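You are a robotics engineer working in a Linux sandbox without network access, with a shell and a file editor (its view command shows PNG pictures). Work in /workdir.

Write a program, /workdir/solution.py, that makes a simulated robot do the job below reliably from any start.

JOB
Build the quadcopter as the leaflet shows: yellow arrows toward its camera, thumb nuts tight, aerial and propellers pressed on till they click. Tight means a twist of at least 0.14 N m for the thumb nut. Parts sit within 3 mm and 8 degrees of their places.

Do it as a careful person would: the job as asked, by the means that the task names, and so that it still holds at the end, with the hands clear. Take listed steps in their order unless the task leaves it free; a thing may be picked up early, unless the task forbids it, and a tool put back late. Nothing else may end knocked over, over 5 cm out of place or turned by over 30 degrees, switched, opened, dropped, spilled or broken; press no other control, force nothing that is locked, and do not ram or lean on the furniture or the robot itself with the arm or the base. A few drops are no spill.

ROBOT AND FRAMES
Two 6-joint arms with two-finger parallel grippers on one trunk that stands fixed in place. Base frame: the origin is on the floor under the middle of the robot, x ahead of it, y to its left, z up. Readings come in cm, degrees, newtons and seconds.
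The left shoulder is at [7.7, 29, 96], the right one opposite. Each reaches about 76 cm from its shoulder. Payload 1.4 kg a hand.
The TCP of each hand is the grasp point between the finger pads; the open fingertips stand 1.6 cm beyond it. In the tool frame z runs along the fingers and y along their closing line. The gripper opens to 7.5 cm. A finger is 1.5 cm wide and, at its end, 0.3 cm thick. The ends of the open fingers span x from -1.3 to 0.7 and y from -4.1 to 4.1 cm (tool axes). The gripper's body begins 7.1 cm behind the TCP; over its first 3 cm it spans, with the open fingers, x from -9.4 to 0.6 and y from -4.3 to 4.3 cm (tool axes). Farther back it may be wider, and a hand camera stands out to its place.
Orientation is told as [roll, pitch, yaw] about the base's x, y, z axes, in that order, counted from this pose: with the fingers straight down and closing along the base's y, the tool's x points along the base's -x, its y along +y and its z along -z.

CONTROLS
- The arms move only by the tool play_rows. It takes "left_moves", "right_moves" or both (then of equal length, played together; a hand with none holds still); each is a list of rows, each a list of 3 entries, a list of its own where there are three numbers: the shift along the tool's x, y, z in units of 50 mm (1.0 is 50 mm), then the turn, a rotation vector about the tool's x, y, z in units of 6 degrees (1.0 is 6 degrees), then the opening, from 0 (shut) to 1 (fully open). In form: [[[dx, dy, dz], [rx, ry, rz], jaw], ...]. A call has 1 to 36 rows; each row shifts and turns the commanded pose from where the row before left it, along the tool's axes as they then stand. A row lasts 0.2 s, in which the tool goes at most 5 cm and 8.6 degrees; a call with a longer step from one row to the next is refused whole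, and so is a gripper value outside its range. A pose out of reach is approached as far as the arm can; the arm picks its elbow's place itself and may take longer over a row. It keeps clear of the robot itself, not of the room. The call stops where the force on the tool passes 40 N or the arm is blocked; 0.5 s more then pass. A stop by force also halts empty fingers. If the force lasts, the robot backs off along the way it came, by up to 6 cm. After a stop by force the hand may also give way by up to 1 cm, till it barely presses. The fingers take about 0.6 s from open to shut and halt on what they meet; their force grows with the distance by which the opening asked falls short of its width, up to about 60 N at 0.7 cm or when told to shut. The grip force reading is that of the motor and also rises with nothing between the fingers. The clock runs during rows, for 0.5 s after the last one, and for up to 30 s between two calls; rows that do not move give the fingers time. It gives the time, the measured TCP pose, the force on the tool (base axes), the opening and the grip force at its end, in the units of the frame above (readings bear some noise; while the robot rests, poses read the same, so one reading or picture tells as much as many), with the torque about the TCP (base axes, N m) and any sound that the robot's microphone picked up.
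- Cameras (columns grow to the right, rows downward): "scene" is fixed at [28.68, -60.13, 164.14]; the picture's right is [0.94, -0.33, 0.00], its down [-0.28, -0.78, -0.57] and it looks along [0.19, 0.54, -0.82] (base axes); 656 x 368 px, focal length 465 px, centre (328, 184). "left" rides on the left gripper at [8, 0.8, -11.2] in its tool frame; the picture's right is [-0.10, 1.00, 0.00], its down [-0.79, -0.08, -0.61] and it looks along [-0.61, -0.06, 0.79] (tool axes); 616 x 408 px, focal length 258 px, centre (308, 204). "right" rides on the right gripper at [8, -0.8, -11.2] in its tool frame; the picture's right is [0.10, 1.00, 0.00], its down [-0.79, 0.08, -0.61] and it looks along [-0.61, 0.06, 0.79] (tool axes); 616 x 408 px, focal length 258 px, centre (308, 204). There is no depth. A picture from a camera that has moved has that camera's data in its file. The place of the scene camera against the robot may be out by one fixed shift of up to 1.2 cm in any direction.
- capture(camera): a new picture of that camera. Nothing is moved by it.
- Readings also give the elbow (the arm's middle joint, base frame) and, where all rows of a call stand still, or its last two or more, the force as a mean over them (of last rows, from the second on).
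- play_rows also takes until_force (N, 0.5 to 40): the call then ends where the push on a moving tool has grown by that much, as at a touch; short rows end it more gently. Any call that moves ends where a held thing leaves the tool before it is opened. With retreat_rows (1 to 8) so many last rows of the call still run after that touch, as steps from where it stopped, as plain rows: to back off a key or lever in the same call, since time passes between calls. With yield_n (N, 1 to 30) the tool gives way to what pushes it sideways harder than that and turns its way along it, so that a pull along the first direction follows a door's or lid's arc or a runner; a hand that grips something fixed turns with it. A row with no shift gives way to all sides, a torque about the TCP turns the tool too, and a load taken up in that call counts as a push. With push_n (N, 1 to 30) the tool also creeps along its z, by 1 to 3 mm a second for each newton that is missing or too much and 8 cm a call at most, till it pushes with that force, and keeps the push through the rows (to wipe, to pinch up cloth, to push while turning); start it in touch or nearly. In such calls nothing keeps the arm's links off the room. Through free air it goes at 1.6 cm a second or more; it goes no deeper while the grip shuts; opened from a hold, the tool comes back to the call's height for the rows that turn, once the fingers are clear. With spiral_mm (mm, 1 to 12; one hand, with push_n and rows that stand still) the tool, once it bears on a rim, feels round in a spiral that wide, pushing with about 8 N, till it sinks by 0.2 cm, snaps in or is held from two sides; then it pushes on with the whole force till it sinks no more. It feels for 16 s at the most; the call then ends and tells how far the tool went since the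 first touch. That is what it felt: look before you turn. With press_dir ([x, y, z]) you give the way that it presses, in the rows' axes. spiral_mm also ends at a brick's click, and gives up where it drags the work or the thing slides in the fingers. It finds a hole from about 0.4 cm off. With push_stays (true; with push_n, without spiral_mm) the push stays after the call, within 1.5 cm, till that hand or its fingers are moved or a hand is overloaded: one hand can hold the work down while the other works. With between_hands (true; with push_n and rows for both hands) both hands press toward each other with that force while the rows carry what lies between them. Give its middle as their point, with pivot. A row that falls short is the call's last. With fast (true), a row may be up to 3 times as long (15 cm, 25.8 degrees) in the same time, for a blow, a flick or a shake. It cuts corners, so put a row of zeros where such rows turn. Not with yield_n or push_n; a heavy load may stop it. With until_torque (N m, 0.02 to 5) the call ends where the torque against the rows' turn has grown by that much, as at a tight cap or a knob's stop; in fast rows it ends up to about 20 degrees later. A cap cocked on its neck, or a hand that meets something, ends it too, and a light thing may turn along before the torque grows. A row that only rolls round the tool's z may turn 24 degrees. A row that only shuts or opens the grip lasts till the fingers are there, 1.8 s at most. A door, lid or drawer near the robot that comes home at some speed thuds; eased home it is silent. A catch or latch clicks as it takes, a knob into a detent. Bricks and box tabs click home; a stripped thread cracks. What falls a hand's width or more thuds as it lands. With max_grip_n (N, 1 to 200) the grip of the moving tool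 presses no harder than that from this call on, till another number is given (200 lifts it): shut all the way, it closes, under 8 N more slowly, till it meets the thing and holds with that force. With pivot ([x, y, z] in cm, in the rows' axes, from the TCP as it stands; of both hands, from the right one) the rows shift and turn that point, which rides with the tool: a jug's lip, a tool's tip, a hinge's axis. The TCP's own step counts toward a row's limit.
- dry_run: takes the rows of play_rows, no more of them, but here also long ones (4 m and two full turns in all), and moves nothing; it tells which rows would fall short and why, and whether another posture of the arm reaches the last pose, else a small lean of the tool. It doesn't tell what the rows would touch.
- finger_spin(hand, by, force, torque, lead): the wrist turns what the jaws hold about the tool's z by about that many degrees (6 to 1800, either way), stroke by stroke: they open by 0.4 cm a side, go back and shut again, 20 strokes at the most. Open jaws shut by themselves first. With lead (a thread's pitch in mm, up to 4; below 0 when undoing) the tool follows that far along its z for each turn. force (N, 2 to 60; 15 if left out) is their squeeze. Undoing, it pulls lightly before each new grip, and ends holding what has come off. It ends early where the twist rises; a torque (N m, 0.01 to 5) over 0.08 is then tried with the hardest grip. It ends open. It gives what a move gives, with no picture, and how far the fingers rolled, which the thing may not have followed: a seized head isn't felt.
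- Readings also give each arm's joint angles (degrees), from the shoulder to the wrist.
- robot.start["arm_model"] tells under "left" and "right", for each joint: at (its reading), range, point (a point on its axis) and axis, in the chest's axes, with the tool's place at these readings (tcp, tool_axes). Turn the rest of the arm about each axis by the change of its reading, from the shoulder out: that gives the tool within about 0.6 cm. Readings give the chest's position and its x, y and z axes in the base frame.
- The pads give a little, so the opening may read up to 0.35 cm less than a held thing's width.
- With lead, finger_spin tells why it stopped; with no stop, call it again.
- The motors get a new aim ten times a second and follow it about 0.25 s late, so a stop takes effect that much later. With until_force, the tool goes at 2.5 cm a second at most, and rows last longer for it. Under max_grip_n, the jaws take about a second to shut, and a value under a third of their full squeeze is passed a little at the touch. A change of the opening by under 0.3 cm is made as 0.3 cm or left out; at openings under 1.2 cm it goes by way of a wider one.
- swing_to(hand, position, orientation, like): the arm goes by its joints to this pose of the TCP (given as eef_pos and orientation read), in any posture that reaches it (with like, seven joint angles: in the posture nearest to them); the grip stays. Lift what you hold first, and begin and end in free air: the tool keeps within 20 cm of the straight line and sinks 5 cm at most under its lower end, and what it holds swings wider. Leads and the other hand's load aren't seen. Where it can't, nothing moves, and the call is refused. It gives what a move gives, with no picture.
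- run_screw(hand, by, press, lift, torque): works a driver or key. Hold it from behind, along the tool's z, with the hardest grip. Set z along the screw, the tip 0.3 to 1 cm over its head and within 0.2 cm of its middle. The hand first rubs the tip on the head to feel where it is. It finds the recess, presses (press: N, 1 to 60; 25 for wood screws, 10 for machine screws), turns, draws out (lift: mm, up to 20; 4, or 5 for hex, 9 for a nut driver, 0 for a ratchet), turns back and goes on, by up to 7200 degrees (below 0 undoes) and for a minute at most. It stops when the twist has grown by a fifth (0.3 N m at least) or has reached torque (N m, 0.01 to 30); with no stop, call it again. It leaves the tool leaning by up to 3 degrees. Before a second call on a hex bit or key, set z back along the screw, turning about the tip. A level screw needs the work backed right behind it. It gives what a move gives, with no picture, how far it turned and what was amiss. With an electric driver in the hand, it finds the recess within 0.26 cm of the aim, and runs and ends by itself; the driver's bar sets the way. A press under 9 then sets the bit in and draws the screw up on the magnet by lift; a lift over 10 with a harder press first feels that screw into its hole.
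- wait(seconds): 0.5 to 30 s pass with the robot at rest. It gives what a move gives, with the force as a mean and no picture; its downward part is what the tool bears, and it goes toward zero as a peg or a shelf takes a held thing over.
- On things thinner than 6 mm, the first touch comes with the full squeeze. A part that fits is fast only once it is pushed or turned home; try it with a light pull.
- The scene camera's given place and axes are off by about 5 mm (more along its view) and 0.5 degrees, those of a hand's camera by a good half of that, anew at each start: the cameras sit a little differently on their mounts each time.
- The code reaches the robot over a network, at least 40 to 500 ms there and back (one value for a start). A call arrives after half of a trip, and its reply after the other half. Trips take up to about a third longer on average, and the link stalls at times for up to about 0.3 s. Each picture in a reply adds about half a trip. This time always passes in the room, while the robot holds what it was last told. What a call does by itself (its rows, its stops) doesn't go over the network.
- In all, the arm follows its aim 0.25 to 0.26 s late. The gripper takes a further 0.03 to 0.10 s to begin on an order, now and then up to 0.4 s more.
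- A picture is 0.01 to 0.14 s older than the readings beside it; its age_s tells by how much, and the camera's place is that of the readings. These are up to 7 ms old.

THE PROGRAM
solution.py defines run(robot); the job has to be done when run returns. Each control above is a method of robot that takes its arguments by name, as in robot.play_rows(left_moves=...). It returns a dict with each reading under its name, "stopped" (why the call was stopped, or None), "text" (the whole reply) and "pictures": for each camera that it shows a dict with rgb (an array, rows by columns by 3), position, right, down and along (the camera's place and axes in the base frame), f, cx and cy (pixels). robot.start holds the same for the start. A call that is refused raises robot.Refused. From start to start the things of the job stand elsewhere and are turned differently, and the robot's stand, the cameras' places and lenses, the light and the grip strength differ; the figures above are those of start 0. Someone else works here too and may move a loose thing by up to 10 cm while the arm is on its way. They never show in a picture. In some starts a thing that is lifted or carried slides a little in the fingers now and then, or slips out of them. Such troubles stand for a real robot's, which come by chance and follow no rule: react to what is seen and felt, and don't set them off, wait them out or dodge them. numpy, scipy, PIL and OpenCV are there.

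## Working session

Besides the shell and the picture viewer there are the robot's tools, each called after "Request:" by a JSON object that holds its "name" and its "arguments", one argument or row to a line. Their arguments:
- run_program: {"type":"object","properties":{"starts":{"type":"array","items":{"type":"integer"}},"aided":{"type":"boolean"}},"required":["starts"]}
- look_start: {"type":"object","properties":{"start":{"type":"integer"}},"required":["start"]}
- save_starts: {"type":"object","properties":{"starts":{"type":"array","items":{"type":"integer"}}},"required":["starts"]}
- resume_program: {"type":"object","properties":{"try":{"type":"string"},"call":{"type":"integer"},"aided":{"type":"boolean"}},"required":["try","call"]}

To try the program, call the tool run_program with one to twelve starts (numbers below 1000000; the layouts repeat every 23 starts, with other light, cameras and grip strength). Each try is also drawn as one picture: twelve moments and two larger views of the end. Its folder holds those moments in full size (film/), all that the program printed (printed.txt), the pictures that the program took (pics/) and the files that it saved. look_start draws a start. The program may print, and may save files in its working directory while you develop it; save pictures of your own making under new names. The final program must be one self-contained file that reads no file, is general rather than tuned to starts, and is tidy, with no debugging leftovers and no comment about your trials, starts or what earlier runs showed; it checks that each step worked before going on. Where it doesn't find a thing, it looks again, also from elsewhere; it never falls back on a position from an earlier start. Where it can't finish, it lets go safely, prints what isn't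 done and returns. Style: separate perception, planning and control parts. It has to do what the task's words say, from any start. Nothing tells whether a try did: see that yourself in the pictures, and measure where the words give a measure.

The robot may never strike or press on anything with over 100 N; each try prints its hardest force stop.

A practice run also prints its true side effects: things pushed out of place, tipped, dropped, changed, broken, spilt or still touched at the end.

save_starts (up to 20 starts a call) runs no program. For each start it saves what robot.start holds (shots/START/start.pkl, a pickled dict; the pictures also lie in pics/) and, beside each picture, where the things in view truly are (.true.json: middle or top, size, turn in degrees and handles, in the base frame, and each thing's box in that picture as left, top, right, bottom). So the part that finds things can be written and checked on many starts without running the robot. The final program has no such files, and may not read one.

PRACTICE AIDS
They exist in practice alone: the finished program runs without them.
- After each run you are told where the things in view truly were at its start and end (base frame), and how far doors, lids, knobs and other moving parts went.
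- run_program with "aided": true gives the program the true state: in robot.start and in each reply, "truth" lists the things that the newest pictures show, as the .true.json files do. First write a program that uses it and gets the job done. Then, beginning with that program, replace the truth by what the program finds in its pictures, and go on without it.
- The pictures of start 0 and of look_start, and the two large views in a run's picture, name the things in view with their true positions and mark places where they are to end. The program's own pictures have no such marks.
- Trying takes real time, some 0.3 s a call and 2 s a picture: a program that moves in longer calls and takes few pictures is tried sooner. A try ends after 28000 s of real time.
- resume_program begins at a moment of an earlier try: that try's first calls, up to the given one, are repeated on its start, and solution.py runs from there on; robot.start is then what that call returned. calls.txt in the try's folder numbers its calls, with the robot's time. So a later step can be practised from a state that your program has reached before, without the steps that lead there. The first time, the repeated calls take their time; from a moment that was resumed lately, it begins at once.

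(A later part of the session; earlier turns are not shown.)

```bash
cd /workdir; cat src/20_parts.py
```

```text
# =========================================================================================== parts

# Each material's colour relative to the mat's: hue and its spread, range of saturation, range of lightness.
COLOURS = {"mat": (0, 0, (0, 0), (0.55, 1.25)), "white": (27, 10, (0.09, 0.16), (0.55, 1.8)),
           "dark": (5, 20, (0.04, 0.11), (0, 0.7)), "red": (0, 5, (0.6, 2), (0.08, 0.85)),
           "orange": (20, 5, (0.7, 1.6), (0.2, 1.25)), "yellow": (52, 9, (0.4, 1.2), (0.2, 1.5)),
           "green": (143, 12, (0.25, 0.9), (0.08, 0.8)), "blue": (223, 8, (0.4, 1.2), (0.12, 1.1)),
           "wood": (33, 4, (0.28, 0.48), (0.6, 1.4))}
MATERIALS = [*COLOURS, "mixed"]
MAT, WHITE, DARK, YELLOW, WOOD, MIXED = map(MATERIALS.index, ("mat", "white", "dark", "yellow", "wood", "mixed"))
MAT_TOP, TABLE_TOP = 75.0, 74.4
CORNERS = [(1, 1), (1, -1), (-1, -1), (-1, 1)]

PLATE_TOP, POST_PITCH, POST_TOP = 1.6, 3.0, 4.6
ARM_THICK, BOARD_THICK, SPACER_TALL, NUT_TALL = 1.0, 0.3, 2.2, 1.2
THREAD_PITCH, THREAD_RUN = 0.08, 0.45
MOTOR_OUT, BELL_TOP, SHAFT_SEAT, SHAFT_TOP = 8.82, 2.38, 2.88, 3.7
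SOCKET_BACK, SOCKET_SEAT, SOCKET_TOP = 1.2, 1.9, 2.9
BLADE_PITCH = {"green propeller": -0.31, "white propeller": 0.31}


def hole(height, at=(0, 0), material="dark"):
    """The mouth of a bore, as a spot on the face that it opens in."""
    return rod(0.3, (height - 0.01, height + 0.01), material, at=at, sides=10)


def board_solids(material):
    outline = [(a * x, b * y) for a, b in CORNERS for x, y in ((4.11, 3.82), (3.82, 4.11))]
    holes = [hole(BOARD_THICK, (a * POST_PITCH, b * POST_PITCH), "mixed") for a, b in CORNERS]
    return [prism(outline, (0, BOARD_THICK), material)] + holes


def arrow(tail, tip, half_width, height):
    return prism([(tail, -half_width), (tail, half_width), (tip, 0)], (height - 0.01, height + 0.01), "yellow")


def mat_solids():
    """The mat on its wooden board. Origin: the middle of its top."""
    return [box((-19, 19), (-44, 44), (-0.6, -0.05), "wood"), box((-18.47, 18.47), (-43.48, 43.48), (-0.05, 0), "mat")]


def tray_holders():
    """The holders that are fixed on the mat, as shapes and their places on it."""
    pin = Shape([rod(0.72, (0, 0.5), "white", sides=12), rod(0.2, (0.5, 1.4), "mixed", sides=6)])
    rest = Shape([box((-1.5, 1.5), (-0.6, 0.6), (0, PLATE_TOP), "white")])
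    rail = Shape([box((-3.5, 3.5), (-0.4, 0.4), (0, 0.8), "white")])
    cup = Shape([rod(1.3, (0, 1.5), "white", sides=16), hole(1.5)])
    holders = [(cup, shift(10, 21.5))]
    for k in range(4):
        holders += [(rest, shift(7.5 - 7 * k, 40)), (pin, shift(2 - 5.5 * k, 21.5))]
        holders += [(pin, shift(1.5 - 5.5 * k, y)) for y in (-23.5, -36)]
    return holders + [(rail, shift(11.5, y + side)) for y in (-23.5, -36) for side in (-1.8, 1.8)]


def base_solids():
    """Origin: the middle of the plate's top; x points to the camera."""
    solids = [box((-4.1, 4.1), (-4.1, 4.1), (-0.2, 0), "dark"), box((-3.9, 4.5), (-2.27, 2.27), (-1.6, -0.2), "mixed"),
              box((4.48, 6.31), (-0.95, 0.95), (0.15, 1.97), "yellow"),
              rod(0.6, (6.31, 7.16), "dark", sides=12).placed(shift(z=1.15) @ turn(Y, np.pi / 2))]
    for a, b in CORNERS:
        post = (a * POST_PITCH, b * POST_PITCH)
        solids += [rod(0.24, (0, 3.2), "dark", at=post, sides=8),
                   lathe([(0.24, 3.2), (0.24, POST_TOP - 0.1), (0.17, POST_TOP)], "mixed", at=post, sides=8),
                   lathe([(0.19, 0), (0.19, 0.65), (0.1, 0.9)], "mixed", at=(a * 1.55, b * 1.55), sides=8)]
    return solids


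def arm_solids(colour):
    """Origin: the lower mouth of the hole for the post; x points to the motor."""
    motor = (MOTOR_OUT, 0)
    return [box((-2.92, 1.12), (-0.81, 0.81), (0, ARM_THICK), colour), box((1.12, MOTOR_OUT), (-0.78, 0.78), (0, 0.85), colour),
            box((2.2, 7.5), (-0.34, 0.34), (0.85, 1.1), "mixed"), box((4.43, 5.21), (-0.81, 0.81), (-0.05, 1.13), "dark"),
            rod(1.59, (0, 0.78), colour, at=motor), rod(1.36, (0.78, BELL_TOP), "mixed", at=motor),
            rod(0.25, (BELL_TOP, SHAFT_TOP), "mixed", at=motor, sides=8),
            lathe([(0.7, -1.6), (0.85, 0)], "dark", at=motor, sides=12),
            hole(ARM_THICK, material="mixed"), hole(ARM_THICK, (-2.06, 0), "mixed")]


def power_board_solids():
    """Origin: the middle of the underside; x points along the arrow."""
    capacitors = [rod(0.45, (BOARD_THICK, 1.71), "dark", "white", at=(-3.07, y), sides=12) for y in (-0.7, 0.7)]
    heat_sink = box((-1.68, 1.68), (-1.61, 1.61), (BOARD_THICK, 1.49), "mixed")
    return board_solids("green") + capacitors + [heat_sink, arrow(2.65, 3.92, 0.78, BOARD_THICK)]


def deck_solids():
    """Origin: the middle of the underside; x points along the arrow."""
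    block = Solid([(a * (2.5 - inset), b * (1.5 - inset), z) for a, b in CORNERS
                   for inset, z in ((0, BOARD_THICK), (0, 1.54), (0.2, 1.74))], "dark")
    socket = rod(0.76, (1.74, SOCKET_TOP), "mixed", "white", at=(-SOCKET_BACK, 0), sides=16)
    return board_solids("dark") + [block, socket, hole(SOCKET_TOP, (-SOCKET_BACK, 0)), arrow(0.78, 2.29, 1.07, 1.74)]


def ring_solids(radius, height, material):
    """Origin: the middle of the underside."""
    return [rod(radius, (0, height), material), hole(0), hole(height)]


def aerial_solids():
    """Origin: the tip of the pin; z points to the head."""
    return [lathe([(0.15, 0), (0.27, 0.2), (0.27, 1.08)], "mixed", sides=8), rod(0.62, (1.08, 1.8), "dark", sides=12),
            rod(0.3, (1.8, 5.29), "dark", sides=8), lathe([(1.9, 5.29), (1.9, 6.37), (1.52, 6.78)], "white")]


def propeller_solids(colour, pitch):
    """Origin: the mouth of the bore; x runs along the blades."""
    a = np.arange(14) * 2 * np.pi / 14
    rim = np.c_[3.2 * np.cos(a), 0.85 * np.sin(a), 0 * a]
    blade = Solid(np.vstack([rim, [(1.6 * u, 0, 0.11 * v) for u, v in CORNERS]]), colour)
    blade = blade.placed(shift(3.13, 0, 0.54) @ turn(X, pitch))
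    hub = lathe([(0.785, 0), (0.785, 1.25), (0.65, 1.78), (0.38, 2.06)], colour, sides=12)
    return [hub, hole(0), blade, blade.placed(turn(Z, np.pi))]


# Cuts through a finger in the tool's axes, with the jaws shut: z, least x, inner y, outer y.
FINGER_SECTIONS = [(1.55, -0.55, 0, 0.22), (-0.9, -2.4, 0, 0.6), (-5.2, -6.6, 0.35, 2.33), (-6.9, -8, 0.45, 2.3)]


def finger_solids(side):
    rings = [[(x, side * y, z) for x in (least, 0.6) for y in (inner, outer)] for z, least, inner, outer in FINGER_SECTIONS]
    return [Solid(a + b, "dark") for a, b in zip(rings, rings[1:])]


FINGERS = [Shape(finger_solids(side)) for side in (1, -1)]
PALM = Shape([box((-9.4, 0.6), (-4.3, 4.3), (-9, -7.1), "dark"), box((-8.5, 0.6), (-3.9, 3.9), (-7.1, -6), "dark"),
              rod(3, (-15, -9), "dark", at=(-4.4, 0), sides=8)])


def laid(shape, at):
    """This pose, shifted so that the shape's middle is over the origin and its lowest point at the mat's height."""
    return moved(at, [*-apply(at, shape.middle)[:2], MAT_TOP - apply(at, shape.corners)[:, 2].min()])


def settled(shape, at, weight_at):
    """The pose into which a shape tips when it is let go on the mat at this one."""
    planes, down = ConvexHull(shape.corners).equations, -at[2, :3]
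    for _ in range(8):
        down = planes[np.argmax(planes[:, :3] @ down / -(planes[:, :3] @ weight_at + planes[:, 3])), :3]
    return laid(shape, tipped(at, down))


class Kind:
    """One sort of part: its shape, its telling colour, and the ways in which it may lie.

    Its symmetries are the turns that leave it as it is; round parts may also spin about their z.
    A part that clicks home is first tried with a push of so many newtons.
    """

    def __init__(self, name, solids, colour, count, downs, weight_at=None, symmetries=(), is_round=False, rests_on_mat=1, push=0):
        self.name, self.shape, self.colour, self.count = name, Shape(solids), MATERIALS.index(colour), count
        self.weight_at = self.shape.middle if weight_at is None else np.array(weight_at, float)
        self.rests = [settled(self.shape, tipped(np.eye(4), down), self.weight_at) for down in downs]
        self.symmetries, self.is_round = np.array([np.eye(4), *symmetries]), is_round
        self.rests_on_mat, self.push = rests_on_mat, push

    def gap(self, a, b):
        """How far apart the middles of two poses are, and the least turn between them in degrees."""
        twins = a @ self.symmetries
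        turns = angle_between(twins[:, :3, 2], b[:3, 2]) if self.is_round else norm(rotvec(inverse(twins) @ b), axis=1)
        return norm(apply(a, self.shape.middle) - apply(b, self.shape.middle)), np.degrees(turns.min())

    def rolled(self, at):
        """The other ways in which a long part may lie on the mat along the same line."""
        poses = [settled(self.shape, at @ turn(X, angle), self.weight_at) for angle in rad([] if self.is_round else [90, 180, 270])]
        return [moved(other, (apply(at, self.weight_at) - apply(other, self.weight_at)) * [1, 1, 0]) for other in poses]

    def alike(self, a, b, distance, degrees):
        if norm(a[:3, 3] - b[:3, 3]) > distance + 2 * self.shape.radius:
            return False
        apart, turned = self.gap(a, b)
        return apart < distance and turned < degrees


def ring_kind(name, radius, height, colour):
    flip = turn(X, np.pi, (0, 0, height / 2))
    return Kind(name, ring_solids(radius, height, colour), colour, 4, [-Z, X], symmetries=[flip], is_round=True)


MAT_SHAPE, HOLDERS = Shape(mat_solids(), spacing=1.0), tray_holders()
BASE = Kind("base plate", base_solids(), "dark", 1, [-Z])
ORANGE_ARM, BLUE_ARM = (Kind(colour + " motor arm", arm_solids(colour), colour, 2, [-Z, Y, -Y, Z], (6.3, 0, 0.8), rests_on_mat=3)
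                        for colour in ("orange", "blue"))
POWER_BOARD = Kind("power board", power_board_solids(), "green", 1, [-Z, Z], (0, 0, 0.4))
DECK = Kind("controller deck", deck_solids(), "dark", 1, [-Z, Z], (0, 0, 0.5))
SPACER = ring_kind("spacer", 0.635, SPACER_TALL, "red")
NUT = ring_kind("thumb nut", 1.05, NUT_TALL, "yellow")
AERIAL = Kind("aerial", aerial_solids(), "dark", 1, [X, Z], (0, 0, 4.8), is_round=True, push=15)
GREEN_PROPELLER, WHITE_PROPELLER = PROPELLERS = [
    Kind(name, propeller_solids(name.split()[0], pitch), name.split()[0], 2, [-Z, Y], (0, 0, 0.7), [turn(Z, np.pi)],
         rests_on_mat=2, push=23) for name, pitch in BLADE_PITCH.items()]
LOOSE_KINDS = [POWER_BOARD, ORANGE_ARM, BLUE_ARM, DECK, GREEN_PROPELLER, NUT, SPACER, AERIAL, WHITE_PROPELLER]
for _kind in (ORANGE_ARM, BLUE_ARM):
    _kind.rests.append(shift(-ORANGE_ARM.shape.middle[0], 0, MAT_TOP + PLATE_TOP))


class Slot:
    """A part's place in the drone, in the axes of the part that bears it, and how far it slides on to get there.

    It is fast once its part has clicked home or has been turned tight. It keeps the tool's poses with which it was tried.
    """

    def __init__(self, name, kind, host, at, entry):
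        self.name, self.kind, self.host, self.pose, self.entry = name, kind, host, at, entry
        self.part, self.fast, self.tightenings, self.tried = None, False, 0, []

    @property
    def left_at(self):
        """How high over its seat the part is let go."""
        return THREAD_RUN if self.kind is NUT else 0

    @property
    def done(self):
        return self.part is not None and (self.fast or not (self.kind is NUT or self.kind.push))

    @property
    def goal(self):
        return (self.host.part.pose if self.host.part else self.host.goal) @ self.pose

    def holds(self, at):
        """Whether a part at this pose sits in the slot; a nut may still have to be turned down."""
        miss = inverse(self.goal) @ at
        if self.kind.is_round or self.kind.push:
            miss = min(miss @ self.kind.symmetries, key=lambda twin: -twin[2, 2])
            turned = angle_between(miss[:3, 2], Z)
        else:
            turned = norm(rotvec(miss))
        return norm(miss[:2, 3]) < 0.25 and -0.25 < miss[2, 3] < (self.entry if self.kind is NUT else 0.25) and turned < rad(6)


class Seat:
    """A slot with the spin that its part is given; it follows what the pictures show of the part that bears it."""

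    def __init__(self, slot, spin):
        self.slot, self.spin = slot, spin

    @property
    def pose(self):
        return self.slot.goal @ self.spin

    def raised(self, height):
        return self.pose @ shift(z=height)

    def height_of(self, at):
        return at[2, 3] - self.pose[2, 3]

    def aside_of(self, at):
        return norm((at - self.pose)[:2, 3])


def leaflet_steps(base):
    """The slots of each step of the leaflet, in its order, for the base plate that the pictures show."""
    plate = Slot(BASE.name, BASE, None, None, 0)
    plate.part = base
    corners = ["front left", "front right", "rear right", "rear left"]
    posts = [shift(a * POST_PITCH, b * POST_PITCH) @ turn(Z, math.atan2(b, a)) for a, b in CORNERS]
    levels = np.cumsum([0.1, ARM_THICK, BOARD_THICK, SPACER_TALL, BOARD_THICK])

    def on_posts(kinds, level):
        return [Slot(f"{corner} {kind.name}", kind, plate, post @ shift(z=level), POST_TOP - level)
                for corner, kind, post in zip(corners, kinds, posts)]

    def board(kind, level):
        return Slot(kind.name, kind, plate, shift(z=level), POST_TOP - level)

    arms, deck = on_posts([ORANGE_ARM] * 2 + [BLUE_ARM] * 2, levels[0]), board(DECK, levels[3])
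    aerial = Slot(AERIAL.name, AERIAL, deck, shift(-SOCKET_BACK, 0, SOCKET_SEAT), SOCKET_TOP - SOCKET_SEAT)
    propellers = [Slot(f"{corner} {kind.name}", kind, arm, shift(MOTOR_OUT, 0, SHAFT_SEAT), SHAFT_TOP - SHAFT_SEAT)
                  for corner, kind, arm in zip(corners, PROPELLERS * 2, arms)]
    return [arms, [board(POWER_BOARD, levels[1])], on_posts([SPACER] * 4, levels[2]), [deck],
            on_posts([NUT] * 4, levels[4]), [aerial], propellers]
```

```bash
cd /workdir; cat src/50_find.py
```

```text
# ======================================================================== perception: finding parts

def silhouette(view, bodies, margin=2):
    """A mask of the pixels that these bodies cover, and a margin round them."""
    mask = np.zeros(view.rgb.shape[:2], np.uint8)
    for body in bodies:
        for solid in body.shape.solids:
            pixels, depths = view.project(apply(body.seen_at(view), solid.corners))
            if depths.max() > 1:
                cv2.fillConvexPoly(mask, cv2.convexHull(np.round(pixels).astype(np.int32)), 1)
    return cv2.dilate(mask, np.ones((2 * margin + 1,) * 2, np.uint8)) > 0


def clear_of_hands(view):
    return ~silhouette(view, [body for stance in view.stances.values() for body in hand_bodies(stance)])


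def take_mat_colour(view, bare):
    """Sets a view's white balance from points of bare mat; tells if it shows enough of them."""
    pixels, depths = view.project(bare)
    columns, rows = pixels[view.covers(pixels) & (depths > 1) & (norm(bare - view.eye, axis=1) < 50)].astype(int).T
    colours = view.rgb[rows, columns][clear_of_hands(view)[rows, columns]]
    if len(colours) >= 40:
        view.mat_colour = np.median(colours, axis=0).astype(np.float32)
    return len(colours) >= 40


def grid(xs, ys, zs):
    return np.stack(np.meshgrid(xs, ys, zs, indexing="ij"), -1)


def beyond_mat(mat, points):
    """How far points lie beyond the mat's edge; what lies beyond its near edge counts three times."""
    x, y, _ = apply(inverse(mat.pose), points).T
    return np.maximum(np.maximum(x - mat.shape.high[0], 3 * (mat.shape.low[0] - x)), np.abs(y) - mat.shape.high[1])


class Evidence:
    """For cells of space: in what share of the views each material shows where the cell is.

    The layer of the mixed material holds how much the views count. Wide white fields are left out.
    A place is suggested for a part where the least share of the views shows its materials.
    """
    CELL = 0.4

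    def __init__(self, views, low, high):
        self.low, self.least = np.array(low, float), 0.2
        self.cells = grid(*(np.arange(a, b + 0.01, self.CELL) for a, b in zip(low, high))).astype(np.float32)
        points = self.cells.reshape(-1, 3)
        self.sums, self.sources = np.zeros((len(points), len(MATERIALS)), np.float32), []
        for view in views:
            layers = cv2.GaussianBlur(shares(view.rgb / view.mat_colour, slice(None)), (5, 5), 0.9)
            layers[..., MIXED] = 1
            layers = (layers * 255 * clear_of_hands(view)[..., None]).astype(np.uint8).reshape(-1, len(MATERIALS))
            pixels, depths = view.project(points)
            rows = np.flatnonzero(view.covers(pixels, 0) & (depths > 3)).astype(np.int32)
            pixels = np.round(pixels[rows]).astype(np.int32) @ np.array([1, view.size[0]], np.int32)
            self.sums[rows] += layers[pixels] * self._weights(view, rows)
            self.sources.append((view, layers, rows, pixels))
        self._share_out()

    def _weights(self, view, rows):
        distances = norm(self.cells.reshape(-1, 3)[rows] - view.eye.astype(np.float32), axis=1, keepdims=True)
        return (25 / np.maximum(distances, 15)) ** 2 / 255

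    def _share_out(self):
        self.shares = (self.sums / (self.sums[:, MIXED:] + 0.15)).T.reshape(-1, *self.cells.shape[:3]).copy()
        self.shares[WHITE] = ndimage.white_tophat(self.shares[WHITE], (13, 13, 1))

    def at(self, points, materials):
        places = (points - self.low) / self.CELL
        layers = np.broadcast_to(materials, places.shape[:-1])
        return ndimage.map_coordinates(self.shares, [layers, *np.moveaxis(places, -1, 0)], order=1, mode="nearest")

    def explain(self, *bodies):
        """Takes out of the evidence the pixels that known bodies cover."""
        for view, layers, rows, pixels in self.sources:
            covered = silhouette(view, bodies, 1).ravel()
            hit = np.flatnonzero(covered[pixels])
            self.sums[rows[hit]] -= layers[pixels[hit]] * self._weights(view, rows[hit])
            layers[covered] = 0
        self._share_out()

    def suggest(self, kind, count, mat, lifts, tilts):
        """The likeliest poses of a kind of part that lies at one of these heights and tilts, best first."""
        template = template_of(kind)
        rests = [laid(kind.shape, tilt @ rest) for rest in kind.rests for tilt in tilts]
        proposals = sorted((item for rest in rests for item in self._proposals(template, rest, mat, lifts)), key=lambda item: -item[0])
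        poses = np.array([at for _, at in proposals[:6000]])
        if not len(poses):
            return []
        scores = np.concatenate([self.rate(template, some) for some in np.array_split(poses, 1 + len(poses) // 1000)])
        poses = first = self._distinct(kind, poses, scores, count, 0.7, 20)
        random, middle = np.random.default_rng(0), shift(*kind.shape.middle)
        for size in np.geomspace(0.4, 0.08, 12):
            steps = random.normal(size=(24, 6)) * size * np.r_[[1] * 3, [1 / max(kind.shape.radius, 4)] * 3]
            steps[0] = 0
            trials = poses[:, None] @ middle @ pose(Rotation.from_rotvec(steps[:, 3:]).as_matrix(), steps[:, :3]) @ inverse(middle)
            scores = self.rate(template, trials.reshape(-1, 4, 4)).reshape(len(poses), -1)
            scores -= 2 / kind.shape.radius * angle_between(trials[..., 2, :3], first[:, None, 2, :3]) ** 2
            poses = trials[np.arange(len(poses)), scores.argmax(1)]
        return self._distinct(kind, poses, scores.max(1), count, 0.4, 10)

    @staticmethod
    def _distinct(kind, poses, scores, count, distance, degrees):
        """The best poses, of which none are alike and only a few stand for the same place."""
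        kept = []
        for at in poses[np.argsort(-scores)]:
            crowd = [other for other in kept if abs(at[2, 2] - other[2, 2]) < 0.5 and kind.alike(at, other, 0.7 * kind.shape.radius, 181)]
            if len(crowd) < 1 + kind.shape.radius and not any(kind.alike(at, other, distance, degrees) for other in crowd):
                kept.append(at)
            if len(kept) == count:
                break
        return np.array(kept)

    def _proposals(self, template, rest, mat, lifts):
        """For each bearing of a part that lies so, the places where the cells have its materials."""
        kind, size = template.kind, np.array(self.shares.shape[1:])
        points, materials, weights, anchor, mark = template.upper_side(rest)
        seeds = self.cells[:, :, 0][self.shares[mark].max(-1) > 1.25 * self.least] * [1, 1, 0]
        seeds = seeds[beyond_mat(mat, seeds) < (1 if mark == WHITE else 5)]
        upright = kind.is_round and abs(rest[2, 2]) > 0.99
        bearings = np.linspace(0, 2 * np.pi, 1 if upright else round(12 + 4 * kind.shape.radius), endpoint=False)
        strides = np.array([size[1] * size[2], size[2], 1])
        for lift in lifts if len(seeds) else []:
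            places = seeds[self.at(seeds + (anchor[2] + lift) * Z, mark) > self.least]
            starts = np.round((places - self.low * [1, 1, 0]) / self.CELL).astype(int) @ strides
            for at in shift(z=lift) @ turn(Z, bearings) @ shift(*-anchor[:2]) if len(places) else []:
                steps = np.round((apply(at, points) - self.low * Z) / self.CELL).astype(int)
                steps[:, 2] = np.clip(steps[:, 2], 0, size[2] - 1)
                scores = self.shares.take(starts[:, None] + (steps @ strides + materials * size.prod()), mode="clip") @ weights
                for _ in range(12 if upright else 6):
                    if scores.max() > self.least:
                        yield scores.max(), moved(at @ rest, places[scores.argmax()])
                        scores[norm(places - places[scores.argmax()], axis=1) < 2] = 0

    def rate(self, template, poses):
        """How much more of each of a part's materials the views show on it than round it, at these poses."""
        middles, points = apply(poses, template.kind.shape.middle), apply(poses, template.points).astype(np.float32)
        shown, counted = np.zeros((2, len(poses), 2, len(template.weights)), np.float32)
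        for view, layers, *_ in self.sources:
            (pixels, depths), distances = view.project(middles), norm(middles - view.eye, axis=1)
            rows = np.flatnonzero(view.covers(pixels, -10) & (depths > 3) & (distances < 48))
            towards = ((view.eye - middles[rows])[:, None] @ poses[rows, :3, :3])[:, 0]
            roles = template.roles[np.argmax(towards @ template.DIRECTIONS.T, 1)]
            pixels = view.project(points[rows])[0] + 0.5
            weights = roles * (view.covers(pixels, 0) * (25 / distances[rows, None]) ** 2 / 255)[:, None].astype(np.float32)
            cells = (pixels.astype(np.int32) @ np.array([1, view.size[0]], np.int32)) * len(MATERIALS)
            shown[rows] += (weights * layers.take(cells + template.materials, mode="clip")[:, None]) @ template.groups
            counted[rows] += (weights * layers.take(cells + MIXED, mode="clip")[:, None]) @ template.groups
        on, off = np.moveaxis(shown / (counted + 4), 1, 0)
        sunk = np.maximum(TABLE_TOP - apply(poses, template.kind.shape.corners[::3])[..., 2].min(1), 0)
        return (on - off) @ template.weights - 0.2 * sunk


class Template:
    """Points on and round the faces of each of a part's materials.

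    The roles tell, for each direction of view, which of them show that material and which don't.
    """
    DIRECTIONS = unit(np.random.default_rng(0).normal(size=(240, 3)))

    def __init__(self, kind):
        shape, random = kind.shape, np.random.default_rng(0)
        self.kind, self.skin = kind, shape.materials[shape.skin_faces]
        self.skin[np.bincount(self.skin)[self.skin] < 10] = MIXED
        own, areas = np.unique(self.skin[self.skin != MIXED], return_counts=True)
        self.weights = areas ** 0.3 / np.sum(areas ** 0.3)
        self.materials = np.repeat(own, (40 + 160 * self.weights).astype(int))
        self.points = np.array([random.choice(shape.skin_points[self.skin == material]) for material in self.materials])
        self.points[::2] += 0.7 * unit(random.normal(size=self.points[::2].shape))
        self.groups = (self.materials[:, None] == own).astype(np.float32)
        faces = np.array([shape.cast(self.points + 30 * way, np.tile(-way, (len(self.points), 1)))[1] for way in self.DIRECTIONS])
        met = np.where(faces < 0, MAT, shape.materials[faces])
        self.roles = np.stack([met == self.materials, (met != self.materials) & (met != MIXED)], 1)

    def upper_side(self, rest):
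        """Points in the faces that show as the part lies so, with their materials and weights, and the
        middle and the material of the most telling ones."""
        shape = self.kind.shape
        normals = shape.normals[shape.skin_faces]
        rows = np.flatnonzero((normals @ rest[2, :3] > -0.3) & (self.skin != MIXED))
        groups = {material: rows[self.skin[rows] == material] for material in np.unique(self.skin[rows])}
        rows = np.concatenate([group[::1 + len(group) // 40] for group in groups.values()])
        points, materials = apply(rest, shape.skin_points[rows] - 0.1 * normals[rows]), self.skin[rows]
        weights = np.bincount(materials)[materials] ** -1.0
        mark = YELLOW if YELLOW in groups else self.kind.colour
        telling = points[materials == mark]
        return points, materials, weights / weights.sum(), telling[norm(telling - telling.mean(0), axis=1).argmin()], mark


template_of = functools.cache(Template)


def shown_skin(stage, body, count=150):
    """Pixels and materials of points on a body's faces that a view shows, and their share of those facing it."""
    view, shape, at = stage.view, body.shape, body.seen_at(stage.view)
    towards = unit(apply(inverse(at), view.eye) - shape.skin_points)
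    rows = np.flatnonzero(np.sum(towards * shape.normals[shape.skin_faces], 1) > 0.2)
    rows = rows[::1 + len(rows) // count]
    points = apply(at, shape.skin_points[rows])
    pixels, depths = view.project(points)
    shown = view.covers(pixels) & (depths > 3)
    if shown.any():
        shown[shown] = stage.cast(pixels[shown])[0] > norm(points[shown] - view.eye, axis=1) - 0.2
    return pixels[shown], shape.materials[shape.skin_faces[rows[shown]]], shown.mean()


def views_of(body, views, bodies, count, least=0.0):
    """The views that show the body best; the merit of one is the share that it shows, over the distance."""
    merits = []
    for view in views:
        middle = apply(body.seen_at(view), body.shape.middle)
        pixel, depth = view.project(middle)
        near = depth > 3 and view.covers(pixel, -view.focal * body.shape.radius / depth)
        merits.append(shown_skin(Stage(view, bodies), body, 30)[2] / norm(middle - view.eye) if near else 0)
    return [views[k] for k in np.argsort(merits)[::-1][:count] if merits[k] > max(0.25 * max(merits), least)]


def agreement(body, views, bodies):
    """How well the colours and the edges in the views bear the body out, from 0 to 1."""
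    colours, materials, edges = [], [], []
    for view in views:
        stage = Stage(view, bodies)
        pixels, own, _ = shown_skin(stage, body)
        outline = Outline(stage, body, 2)
        if len(pixels) and len(outline.rows):
            colours.append(shares(view.colours(pixels[None])[0], own))
            materials.append(own)
            edges.append(outline.misses(0.8)[2][outline.clear])
    if not colours:
        return 0.0
    colours, materials, edges = map(np.concatenate, (colours, materials, edges))
    known = materials != MIXED
    if not known.any() or not len(edges):
        return 0.0
    return float(np.average(colours[known], weights=np.bincount(materials)[materials[known]] ** -0.4) * edges.mean())


def clash(a, b):
    """Whether two bodies claim the same space. A part may rest on a holder, or be put over its pin."""
    if norm(a.middle - b.middle) > a.shape.radius + b.shape.radius:
        return False
    depths = [one.shape.depth(apply(inverse(one.pose) @ other.pose, other.shape.cloud)) for one, other in ((b, a), (a, b))]
    return max(np.mean(d > -0.1) for d in (depths if b.kind else depths[:1])) > 0.2


def supported(body, bodies):
    """Whether a body touches the table or another body, and hasn't sunk into the table."""
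    points = apply(body.pose, body.shape.cloud)
    gaps = [points[:, 2].min() - MAT_TOP, *(-other.shape.depth(apply(inverse(other.pose), points)).max() for other in bodies[1:]
                                            if norm(other.middle - body.middle) < other.shape.radius + body.shape.radius)]
    return min(gaps) < 0.8 and gaps[0] > TABLE_TOP - MAT_TOP - 0.7


def find(kind, wanted, evidence, views, bodies, lifts=(-0.5, 0, 0.4, 0.8), tilts=(np.eye(4),)):
    """Up to so many parts of a kind that the views show besides the known bodies."""
    def fitted(body, best):
        Fit(best, bodies + [body], Unknowns({body: body.belief(0.5, 10)}, [], [])).run(round(5 + kind.shape.radius), 8, 5, 3)
        return [(agreement(body, best, bodies + [body]), body)] if supported(body, bodies) else []

    tried, found = [], []
    for at in evidence.suggest(kind, 16 + 4 * wanted, bodies[0], lifts, tilts):
        body = Body(kind.shape, at, kind=kind)
        sure = [other for score, other in found if score > 0.28]
        if len(sure) == wanted:
            break
        if any(clash(body, other) for other in sure):
            continue
        best = views_of(body, views, bodies + [body], 6)
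        tried += fitted(body, best)
        if kind in PROPELLERS and tried and tried[-1][1] is body and tried[-1][0] > 0.12:
            tried += [item for other in kind.rolled(body.pose) for item in fitted(Body(kind.shape, other, kind=kind), best)]
        found = []
        for score, body in sorted(tried, key=lambda item: -item[0]):
            if score > 0.15 and not any(clash(body, other) for other in bodies[1:] + [other for _, other in found]):
                found.append((score, body))
    return [body for _, body in found[:wanted]]


def find_mat(views):
    """The mat, as the oblong of its size that holds the most of the colour at the middle of the table."""
    middle = grid(np.arange(42, 70.0), np.arange(-30, 31.0), [MAT_TOP]).reshape(-1, 3)
    evidence = Evidence([view for view in views if take_mat_colour(view, middle)], (26, -66, MAT_TOP), (88, 66, MAT_TOP))
    field, found = evidence.shares[MAT, :, :, 0] + 2 * evidence.shares[WOOD, :, :, 0], []
    for bearing in rad(np.arange(-20, 21, 1.0)):
        corners = apply(turn(Z, bearing), MAT_SHAPE.corners)[:, 1::-1] / Evidence.CELL + 120
        oblong = cv2.fillConvexPoly(np.zeros((241, 241), np.float32), cv2.convexHull(np.round(corners).astype(np.int32)), 1)
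        held = cv2.filter2D(field - 0.3, -1, oblong / oblong.sum(), borderType=cv2.BORDER_CONSTANT)
        found.append((held.max(), bearing, evidence.cells.reshape(-1, 3)[held.argmax()]))
    _, bearing, centre = max(found, key=lambda item: item[0])
    return Body(MAT_SHAPE, moved(turn(Z, bearing), centre))
```

```bash
cd /workdir; sed -n 240,262p src/60_plan.py; cat dev/trace.py; cat build.sh; cat /tmp/m2.py
```

```text
            option = Options(step @ exact.poses, exact.grips, step @ exact.tools, exact.widths, exact.widths + 2 * play, costs)
            rows.append([column[needed & (option.openings < FULL_OPENING)] for column in option])
        return Options(*map(np.concatenate, zip(*rows)))

    def lapsing(self, at):
        """The grips that leave a part so, with those from which it still has to tip back to its rest."""
        tilts = rad([0, 10, -10, 20, -20] if self.kind in PROPELLERS and at[2, 2] > 0.9 else [0])
        poses = at @ self.twins[:, None] @ shift(z=0.85 * np.abs(np.sin(tilts))) @ turn(X, tilts)
        return self.at(poses.reshape(-1, 4, 4), np.tile(3 * np.abs(tilts), len(self.twins)))

    def usable(self, found, at, relief, spun=False):
        """Those options in which the open hand gets past the relief, and past the part itself as it lies, or is spun to lie."""
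        costs = found.costs + 3 * np.abs(found.tools[:, 2, 1])
        own, tools = Relief([Body(self.kind.shape, at)]), at @ self.poses[found.grips] if spun else found.tools
        near, farther = own.gaps(tools, FINGERTIPS, (0, 1), found.openings)
        costs = np.where((near > 0.1) & (np.abs(found.tools[:, 2, 1]) < 0.45), costs + 0.6 * (farther < 0.1) + 2 * np.maximum(0.3 - near, 0), np.inf)
        rows = np.flatnonzero(np.isfinite(costs))
        costs[rows] += relief.hand_cost(found.tools[rows], found.widths[rows], found.openings[rows])
        rows = np.flatnonzero(np.isfinite(costs))
        costs[rows[own.gaps(tools[rows], SHANKS, [0], found.openings[rows])[0] < 0.1]] = np.inf
        return Options(*(column[np.isfinite(costs)] for column in found._replace(costs=costs)))




# ---- development only
import time as _time, re, types
np.set_printoptions(linewidth=200, suppress=True, precision=2)
_B = [None]
def _t(): return "%6.1f #%d" % (getattr(_B[0].rig, "reply", {}).get("clock", 0), len(_B[0].rig.robot.log) - 1)
def _f(T): return '(%.1f,%.1f,%.1f) L%.0f b%.0f' % (*T[:3, 3], np.degrees(np.arctan2(-T[2, 0], -T[2, 2])), np.degrees(heading(np.cross(T[:3, 1], Z))))
def _e(a, b): return np.array2string(twist_between(a, b) * [10, 10, 10, 57.3, 57.3, 57.3], precision=1)
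LOG = []
def say(*a): LOG.append(re.sub(r'(?<=\S) +', ' ', _t() + ' ' + ' '.join(map(str, a))))
def _wrap(cls, name, after=None, before=None):
    inner = getattr(cls, name)
    def call(self, *a, **k):
        state = before(self, *a, **k) if before else None
        r = inner(self, *a, **k)
        if after: after(self, r, state, *a, **k)
        return r
    setattr(cls, name, call)
_wrap(Handler, "take", lambda s, r, st, h, m: say("  taken", r, "w %.2f/%.2f" % (h.stance.width, m.width), _e(inverse(m.grip), h.held.pose) if h.held else ""),
      lambda s, h, m: say("MOVE", m.taking.part.kind.name, m.side, _f(m.taking.pose @ m.grip), "->", _f(m.leaving.pose @ m.grip), m.leaving.slot.name if m.leaving.slot else "spot", "cost %.1f" % m.cost))
_wrap(Rig, "press", lambda s, r, st, h, P, f, *a, **k: say("      press", len(P), "%.0f" % np.max(f), "part", _e(P[-1], h.part_pose if h.held else h.tool), "F", h.force, (r or "")[:60]))
_wrap(Scene, "refit", lambda s, r, st, p, v, sp: (sp != 0.3 or r < 0.25) and say("    refit", p.kind.name, "%.2f" % r, _e(st, p.pose)), lambda s, p, v, sp: p.pose)
_wrap(Scene, "find_in_hand", lambda s, r, st, p, v: r and say("  IN HAND", _e(st, p.pose), "%.2f" % agreement(p, v, s.bodies)), lambda s, p, v: p.pose)
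_wrap(Scene, "measure", lambda s, r, st, b, v, *re: say("    measure", np.array(r), *[_e(a, p.pose) for a, p in zip(st, b)], "fix", *[_e(np.eye(4), x.stance.fix) for x in v[:2]]), lambda s, b, v, *re: [p.pose for p in b])
_wrap(Rig, "glide", lambda s, r, st, h, t, *a, **k: say("      glide", st, "miss", _e(t, h.tool), "F", h.force, (r or "")[:60]), lambda s, h, t, *a, **k: _e(h.tool, t))
def _told(s, reply, moving):
    s.reply = reply
    for l in reply["text"].splitlines():
        if l.split(":")[0].replace("left", "").replace("right", "").strip() not in ("clock", "_eef_pos", "_orientation", "_ft_force", "_moment", "_width", "_gripper_force", "_joint angles", "_elbow", "_mean force", "chest position", "chest axes", "joints allow a turn about the tool's z of", "truth") and "stops so far" not in l: say("  !!", l[:200])
_wrap(Rig, "_take", None, _told)
_wrap(Handler, "travel", lambda s, r, st, h, g, *a: say("    travel" if r else "  !! travel", h.side, r, _e(g, h.tool), "other", _f(s.rig.other(h).tool)) if s.scene else None)
_wrap(Handler, "adapted", lambda s, r, st, h, l, g: r is not l and say("  ADAPTED", _e(inverse(g), h.held.pose), r and (r.slot.name if r.slot else "spot"), r and _f(r.pose @ inverse(h.held.pose))))
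_wrap(Handler, "set_aside", None, lambda s, h: say("  SET ASIDE"))
_wrap(Handler, "lose", None, lambda s, p: say("  LOST", p.kind.name, p.middle))
_wrap(Fitter, "engage", lambda s, r, st, h, l: say("  engaged", r))
_wrap(Fitter, "holds_fast", lambda s, r, st, h: say("  fast", r))
_wrap(Fitter, "lower", lambda s, r, st, h, l: say("  lowered", r, _e(l.pose, h.part_pose)))
def _stroked(s, r, st, h, route, *a, **k):
    if "until_torque" in k: say("     stroke %.2f w %.2f" % (h.twist, h.stance.width), st, _e(route[-1], h.tool), (r or "")[:20])
_wrap(Rig, "trace", _stroked, lambda s, h, route, *a, **k: "start %.2f" % h.twist)
_wrap(Hand, "take", lambda s, r, st, reply: setattr(s, "force", np.array(reply[s.side + "_ft_force"])))
_wrap(Fitter, "gauge", lambda s, r, st, h, slot: say("  GAUGE %.2f" % r))
_wrap(Rig, "ratchet", lambda s, r, st, h, t, *a: say("     ratchet %.2f w %.2f" % (h.twist, h.stance.width), _e(t[-1], h.tool), "F", h.force, (r or "")[:40]))
_wrap(Planner, "stroke", lambda s, r, st, slot: say("  TURN", r[0], _f(r[1][0]), _f(r[1][-1]), "room", s.scene.chains[SIDES.index(r[0])].room(r[1][[0, -1]])))
_wrap(Scene, "relocate", lambda s, r, st, v: (norm(st[0] - s.mat.pose) + norm(st[1] - s.built[0].pose) > 1e-3) and say("  RELOCATED", _e(st[0], s.mat.pose), _e(st[1], s.built[0].pose)), lambda s, v: (s.mat.pose, s.built[0].pose))
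_wrap(Fitter, "tighten", lambda s, r, st, slot: say("TIGHT", slot.name, slot.fast, _e(slot.goal, slot.part.pose) if slot.part else ""))
_wrap(Fitter, "confirm", lambda s, r, st, slots, v: [say("  IN PLACE" if x.part else "NOT IN PLACE", x.name, _e(x.goal, p.pose), "%.2f" % a) for x, (p, a) in zip(slots, st)], lambda s, slots, v: [(x.part, agreement(x.part, v, s.scene.bodies)) for x in slots])
_wrap(Builder, "inspect", lambda s, r, st, step: say("INSPECTED", s.checked, r))
_wrap(Builder, "adopt", lambda s, r, st, step: [say("ADOPTED", x.name) for x, p in zip(step, st) if x.part is not p], lambda s, step: [x.part for x in step])
_wrap(Rig, "regain", None, lambda s, h: say("  !! REGAIN", h.side, _e(h.command, h.stance.read)))
_wrap(Handler, "search", None, lambda s, *a: say("  SEARCH", *a))
_wrap(Planner, "next_move", lambda s, r, st, steps: r is None and say("NO MOVE"))
_wrap(Fitter, "leave", lambda s, r, st, h, l: l.slot.part and say("FITTED", l.slot.name, l.slot.fast))
_loose = lambda s, *a: list(s.loose)
def _searched(s, r, st, v, *a): say("  SEARCHED", *a, "gone", [p.kind.name for p in st if p not in s.loose], "found", [(p.kind.name, p.middle, round(p.pose[2, 2], 2), round(agreement(p, views_of(p, v, s.bodies, 6), s.bodies), 2)) for p in s.loose if p not in st], "missing", [(k.name, s.missing(k)) for k in LOOSE_KINDS if s.missing(k)])
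_wrap(Scene, "search", _searched, _loose); _wrap(Scene, "search_near", _searched, _loose)
def truth(b, name):
    out = []
    for n, kw, d in b.rig.robot.log[-3:]:
        out += [t for t in d.get("truth", []) if name in t["name"] and t["centre"][2] > 78.5 and t not in out]
    return out
def start_number(robot):
    key = np.r_[robot.start["left_eef_pos"], robot.start["right_eef_pos"], robot.start["pictures"]["scene"]["position"]]
    return int(np.argmin(norm(np.array(START_KEYS) - key, axis=1)))
def traced(robot, body):
    robot = robot if isinstance(robot, Recorder) else Recorder(robot)
    b = _B[0] = Builder(robot)
    try:
        body(b)
    except Exception:
        LOG.append(traceback.format_exc()); print(LOG[-1][-200:])
    finally:
        robot.dump(); pickle.dump(POINTS, open("points.pkl", "wb")); pickle.dump(SNAPS, open("snaps.pkl", "wb")); open("trace.txt", "w").write("\n".join(LOG) + "\n")
SNAPS = {}
_SHAPES = {id(k.shape): k.name for k in LOOSE_KINDS + [BASE]} | {id(MAT_SHAPE): "mat"} | {id(s): k for k, (s, _) in enumerate(HOLDERS)}
def _mark(s, r, st, *hands):
    for k, v in enumerate(r): v.call = len(s.robot.log) - len(r) + k
_wrap(Rig, "look", _mark)
def _snap(s, r, st, *a):
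    for v in s.views:
        if hasattr(v, "call"):
            SNAPS[v.call] = dict(side=v.side, mat=v.mat_colour, stances={k: (x.tool, x.lens, x.width) for k, x in v.stances.items()}, free=[s.bodies.index(b) for b in s.unknowns.beliefs if b in s.bodies],
                                 bodies=[(_SHAPES[id(b.shape)], b.pose, b.carrier) for b in s.bodies])
_wrap(Fit, "run", _snap)
POINTS = {}
def checkpoint(b):
    sc, log = b.scene, b.rig.robot.log
    pack = lambda B: [(x.kind.name, x.pose, x.carrier) for x in B]
    POINTS[len(log) - 1] = dict(start=log[0][2], reply={k: v for k, v in b.rig.reply.items() if k != "pictures"}, mat=sc.mat.pose, holders=[x.pose for x in sc.holders],
        built=pack(sc.built), loose=pack(sc.loose), carried=pack(sc.carried), colours=sc.mat_colours,
        hands=[(h.chain.calibration.copy(), h.command, h.sag.copy(), h.opening, h.stance.fix, h.grip) for h in b.rig.hands],
        held=[h.held_width for h in b.rig.hands], fast=[(s.fast, s.tightenings) for step in b.steps for s in step], checked=b.checked,
        slots=[sc.built.index(s.part) if s.part else None for step in b.steps for s in step])
def restore(b, P):
    kinds = {k.name: k for k in LOOSE_KINDS + [BASE]}
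    unpack = lambda B: [Body(kinds[n].shape, p, c, kinds[n]) for n, p, c in B]
    sc = b.scene = Scene.__new__(Scene)
    sc.mat, sc.holders = Body(MAT_SHAPE, P["mat"]), [Body(s, p) for (s, _), p in zip(HOLDERS, P["holders"])]
    sc.built, sc.loose, sc.carried, sc.mat_colours = unpack(P["built"]), unpack(P["loose"]), unpack(P["carried"]), P["colours"]
    sc.bare, sc.chains = grid(np.arange(-16, 17.0), np.arange(-41, 42.0), [0]).reshape(-1, 3), [h.chain for h in b.rig.hands]
    b.rig.reply = P["reply"]
    for h, v in zip(b.rig.hands, P["hands"]):
        h.chain.calibration, h.command, h.sag, h.opening, h.stance.fix, h.grip = v
        h.take(P["reply"]); h.held = next((x for x in sc.carried if x.carrier == h.side), None)
    b.planner, b.steps = Planner(sc), leaflet_steps(sc.built[0])
    for s, k in zip([s for step in b.steps for s in step], P["slots"]): s.part = None if k is None else sc.built[k]
    for s, k in zip([s for step in b.steps for s in step], P.get("fast", [])): s.fast, s.tightenings = k
    for h, w in zip(b.rig.hands, P.get("held", [])): h.held_width = w
    b.checked = P.get("checked", sum(all(s.part for s in step) for step in b.steps))
def resumed(robot, body):
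    import base64
    P = pickle.loads(base64.b64decode(POINT))
    robot = Recorder(robot); robot.start = P["start"]; robot.log[0] = ("start", {}, P["start"])
    traced(robot, lambda b: (restore(b, P), body(b)))
class _Late(Exception): pass
LIMIT = [2200]
def _late(s, *a, **k):
    if getattr(s, "reply", {}).get("clock", 0) > LIMIT[0]: raise _Late()
_wrap(Rig, "play", None, _late)
_wrap(Builder, "guarded", lambda s, r, st, a: checkpoint(s))
def whole(b):
    if b.steps or b.begin():
        say("BEGUN", [(k.name, b.scene.missing(k)) for k in LOOSE_KINDS if b.scene.missing(k)]); checkpoint(b)
        b.build()
    say("END", b.undone()); print("undone:", b.undone())
def until(b, slots):
    for _ in range(5):
        b.guarded(b.empty_hands)
        if slots[0].part: return
        b.guarded(lambda: b.carry_out(b.planner.next_move([slots])))
#!/bin/bash
# usage: build.sh [experiment file]  -> solution.py (with tracing if an experiment is given)
cd /workdir; mkdir -p hist
if [ -n "$1" ]; then cat src/*.py dev/rec.py dev/keys.py dev/trace.py "$@" > solution.py; else cat src/*.py > solution.py; fi
n=$(ls runs | cut -d_ -f1 | sort -n | tail -1); cp solution.py hist/$(printf %03d $((10#$n+1))).py
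# runs the built solution.py against the replayed survey + kinematic mock, as a smoke test
import sys,pickle,glob,os
os.environ['OPENBLAS_NUM_THREADS']='1'
os.chdir('/tmp');exec(open('/workdir/solution.py').read());exec(open('/workdir/dev/data.py').read())
src=open('/workdir/dev/mock.py').read();exec(src[src.index('class Mock'):src.index('def mocked')])
n=int(sys.argv[1]);m=Mock(n)
def _begin(b):
    ch,V,sc=load_scene(n)
    for h in b.rig.hands: h.chain.calibration=ch[h.side].calibration;h.stance.refresh()
    sc.chains=[h.chain for h in b.rig.hands];sc.built[0].pose=shift(*sc.built[0].pose[:3,3])@turn(Z,heading(sc.built[0].pose[:3,0]))
    b.scene=sc;b.planner=Planner(sc);b.steps=leaflet_steps(sc.built[0]);sc.carried=[];sc.mat_colours={};b.go_home();return True
Builder.begin=_begin
exec(src[src.index('agreement=lambda'):])
run(m);print('\n'.join(l for l in LOG if len(sys.argv)>2 or 'MOVE' in l or 'Trace' in l or 'False' in l));print(m.clock,m.worst)
```

```bash
cd /workdir; W=420 python3 dev/sum.py 022 2>&1 | cut -c1-520 | head -60
```

```text
59  aer~@36Lx aer~@47x aer~@60 arm+ arm~@108x arm~@119Lx arm~@139 arm+ arm+ arm@209A arm@235A arm@260hh+ brd~@325h brd+ sp@385hWVVhWAMLN brd~@497L nut~@526Lx nut~@537x nut~@540x nut~@542hL brd@573EEAMMNNNN brd~@705 arm@722EEAM arm+ arm@872x arm~@874Lx arm@885WEAM arm+ arm~@968x arm@970Lx arm~@981 arm@997N arm@1031N arm+ arm@1090x arm@1102+NNN arm@1136NM arm@1174WWAM arm@1253EEAM arm@1375
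60  sp~@72 aer~@90 arm+ arm~@139 arm+ arm+ arm~@212x arm~@222Lx arm~@239 arm+ brd+ sp+ sp+ sp+ sp+ deck@446x deck@455Lx deck@473x deck~@482x deck~@484 deck+ nut@533h+T nut+T nut+T nut@751x nut~@763hFFL NM NM NM NM NM END1794
61  sp~@36 wp~@54 arm+ arm+ arm+ arm~@159h arm+ brd~@208 brd+ sp+ sp+ sp+ sp+ deck+ nut+T nut+T nut+T nut+T aer@663AL aer~@715D aer~@736x aer~@747L aer@773x aer+ gp~@812 gp+ wp@858x wp@870WAh wp@928x wp+ gp@962Fx gp@978hD gp@1026x gp@1028FFFLx gp~@1051h gp~@1069 gp@1087x gp@1100h+ wp~@1134 wp+ END2190
62  arm+ arm+ arm+ arm~@113 arm+ brd~@163x brd~@169h brd+ sp+ sp+ sp+ sp@297h+ deck~@335x nut~@347 deck@367Lx NM NM NM NM NM END745
63  brd~@36Lx arm+ arm+ NM NM NM NM NM END431
64  brd~@36 wp~@53Lx arm@64x arm+ arm~@98 arm+ arm+ arm~@168 arm+ brd@215x brd@225h+ sp+ sp+ sp+ sp+ deck~@377 deck+ nut+T nut+T nut+T nut+T aer~@672Lx aer@719h+ gp~@747 gp@765x gp~@777 gp@798x gp+ wp~@852 wp+ gp~@904hh gp+ wp@956x wp@967Lx wp~@986Lx wp@997Lx wp+ END1866
65  arm@36RRRRRRRRW+ arm+ brd~@136x brd~@145Lx arm+ arm+ NM brd~@260h brd@279x NM NM NM NM END720
66  brd~@36h sp~@53 brd~@70 arm+ arm+ arm+ arm@170A arm+ brd+ sp@272Lx sp+ sp+ sp+ sp+ deck@393h+ nut+T nut+T nut+T nut+T aer~@651 aer+ gp~@698 gp+ wp+ gp~@780 gp+ wp+ END1503
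67  deck~@36 gp~@53 deck~@71 deck~@87 deck~@105 arm~@122 arm+ arm~@166x arm~@177 arm+ arm+ arm~@249 arm+ brd+ sp+ sp+ sp+ sp+ deck+ nut+T nut+T nut@626+tT nut@705h+T aer~@757 aer+ gp~@801 gp+ wp+ gp@885x gp~@897Lx gp+ wp~@955h wp@976x wp@988Lx wp@1009x wp@1021Lx wp@1041
68  brd~@36 aer~@54 wp~@75 aer~@93x aer~@95 arm+ arm~@140 arm+ arm+ arm~@214 arm+ brd+ sp+ sp+ sp+ sp+ deck~@434 deck+ nut+T nut+T nut+T nut+T aer+ gp~@740 gp+ wp+ gp@810D gp+ wp~@868x wp~@880Lx wp~@899h wp~@916L wp+ END1694
69  brd~@36h deck~@56 nut~@79 brd~@95h deck~@113x deck~@115 brd~@132 brd~@148 arm+ arm~@191 arm+ arm+ arm+ brd+ sp@330hh+ sp+ sp@406Lx sp+ sp+ deck+ nut@513+tT nut+T nut+T nut~@714 nut+T aer+ gp~@810x gp~@821 gp+ wp~@867 wp+ gp~@913 gp@931D gp~@954x gp~@956 gp@973h+ wp~@1025 wp+ END2116
70  brd~@36 nut~@53 sp~@70 arm@87Lx arm~@109 arm+ arm~@153 arm~@170 arm+ arm@217h+ arm~@249 arm+ brd@300hA brd+ sp+ sp+ sp+ sp+ deck~@474x deck~@483x deck~@485x gp~@495h deck~@515Lx NM NM NM NM NM END1083
```

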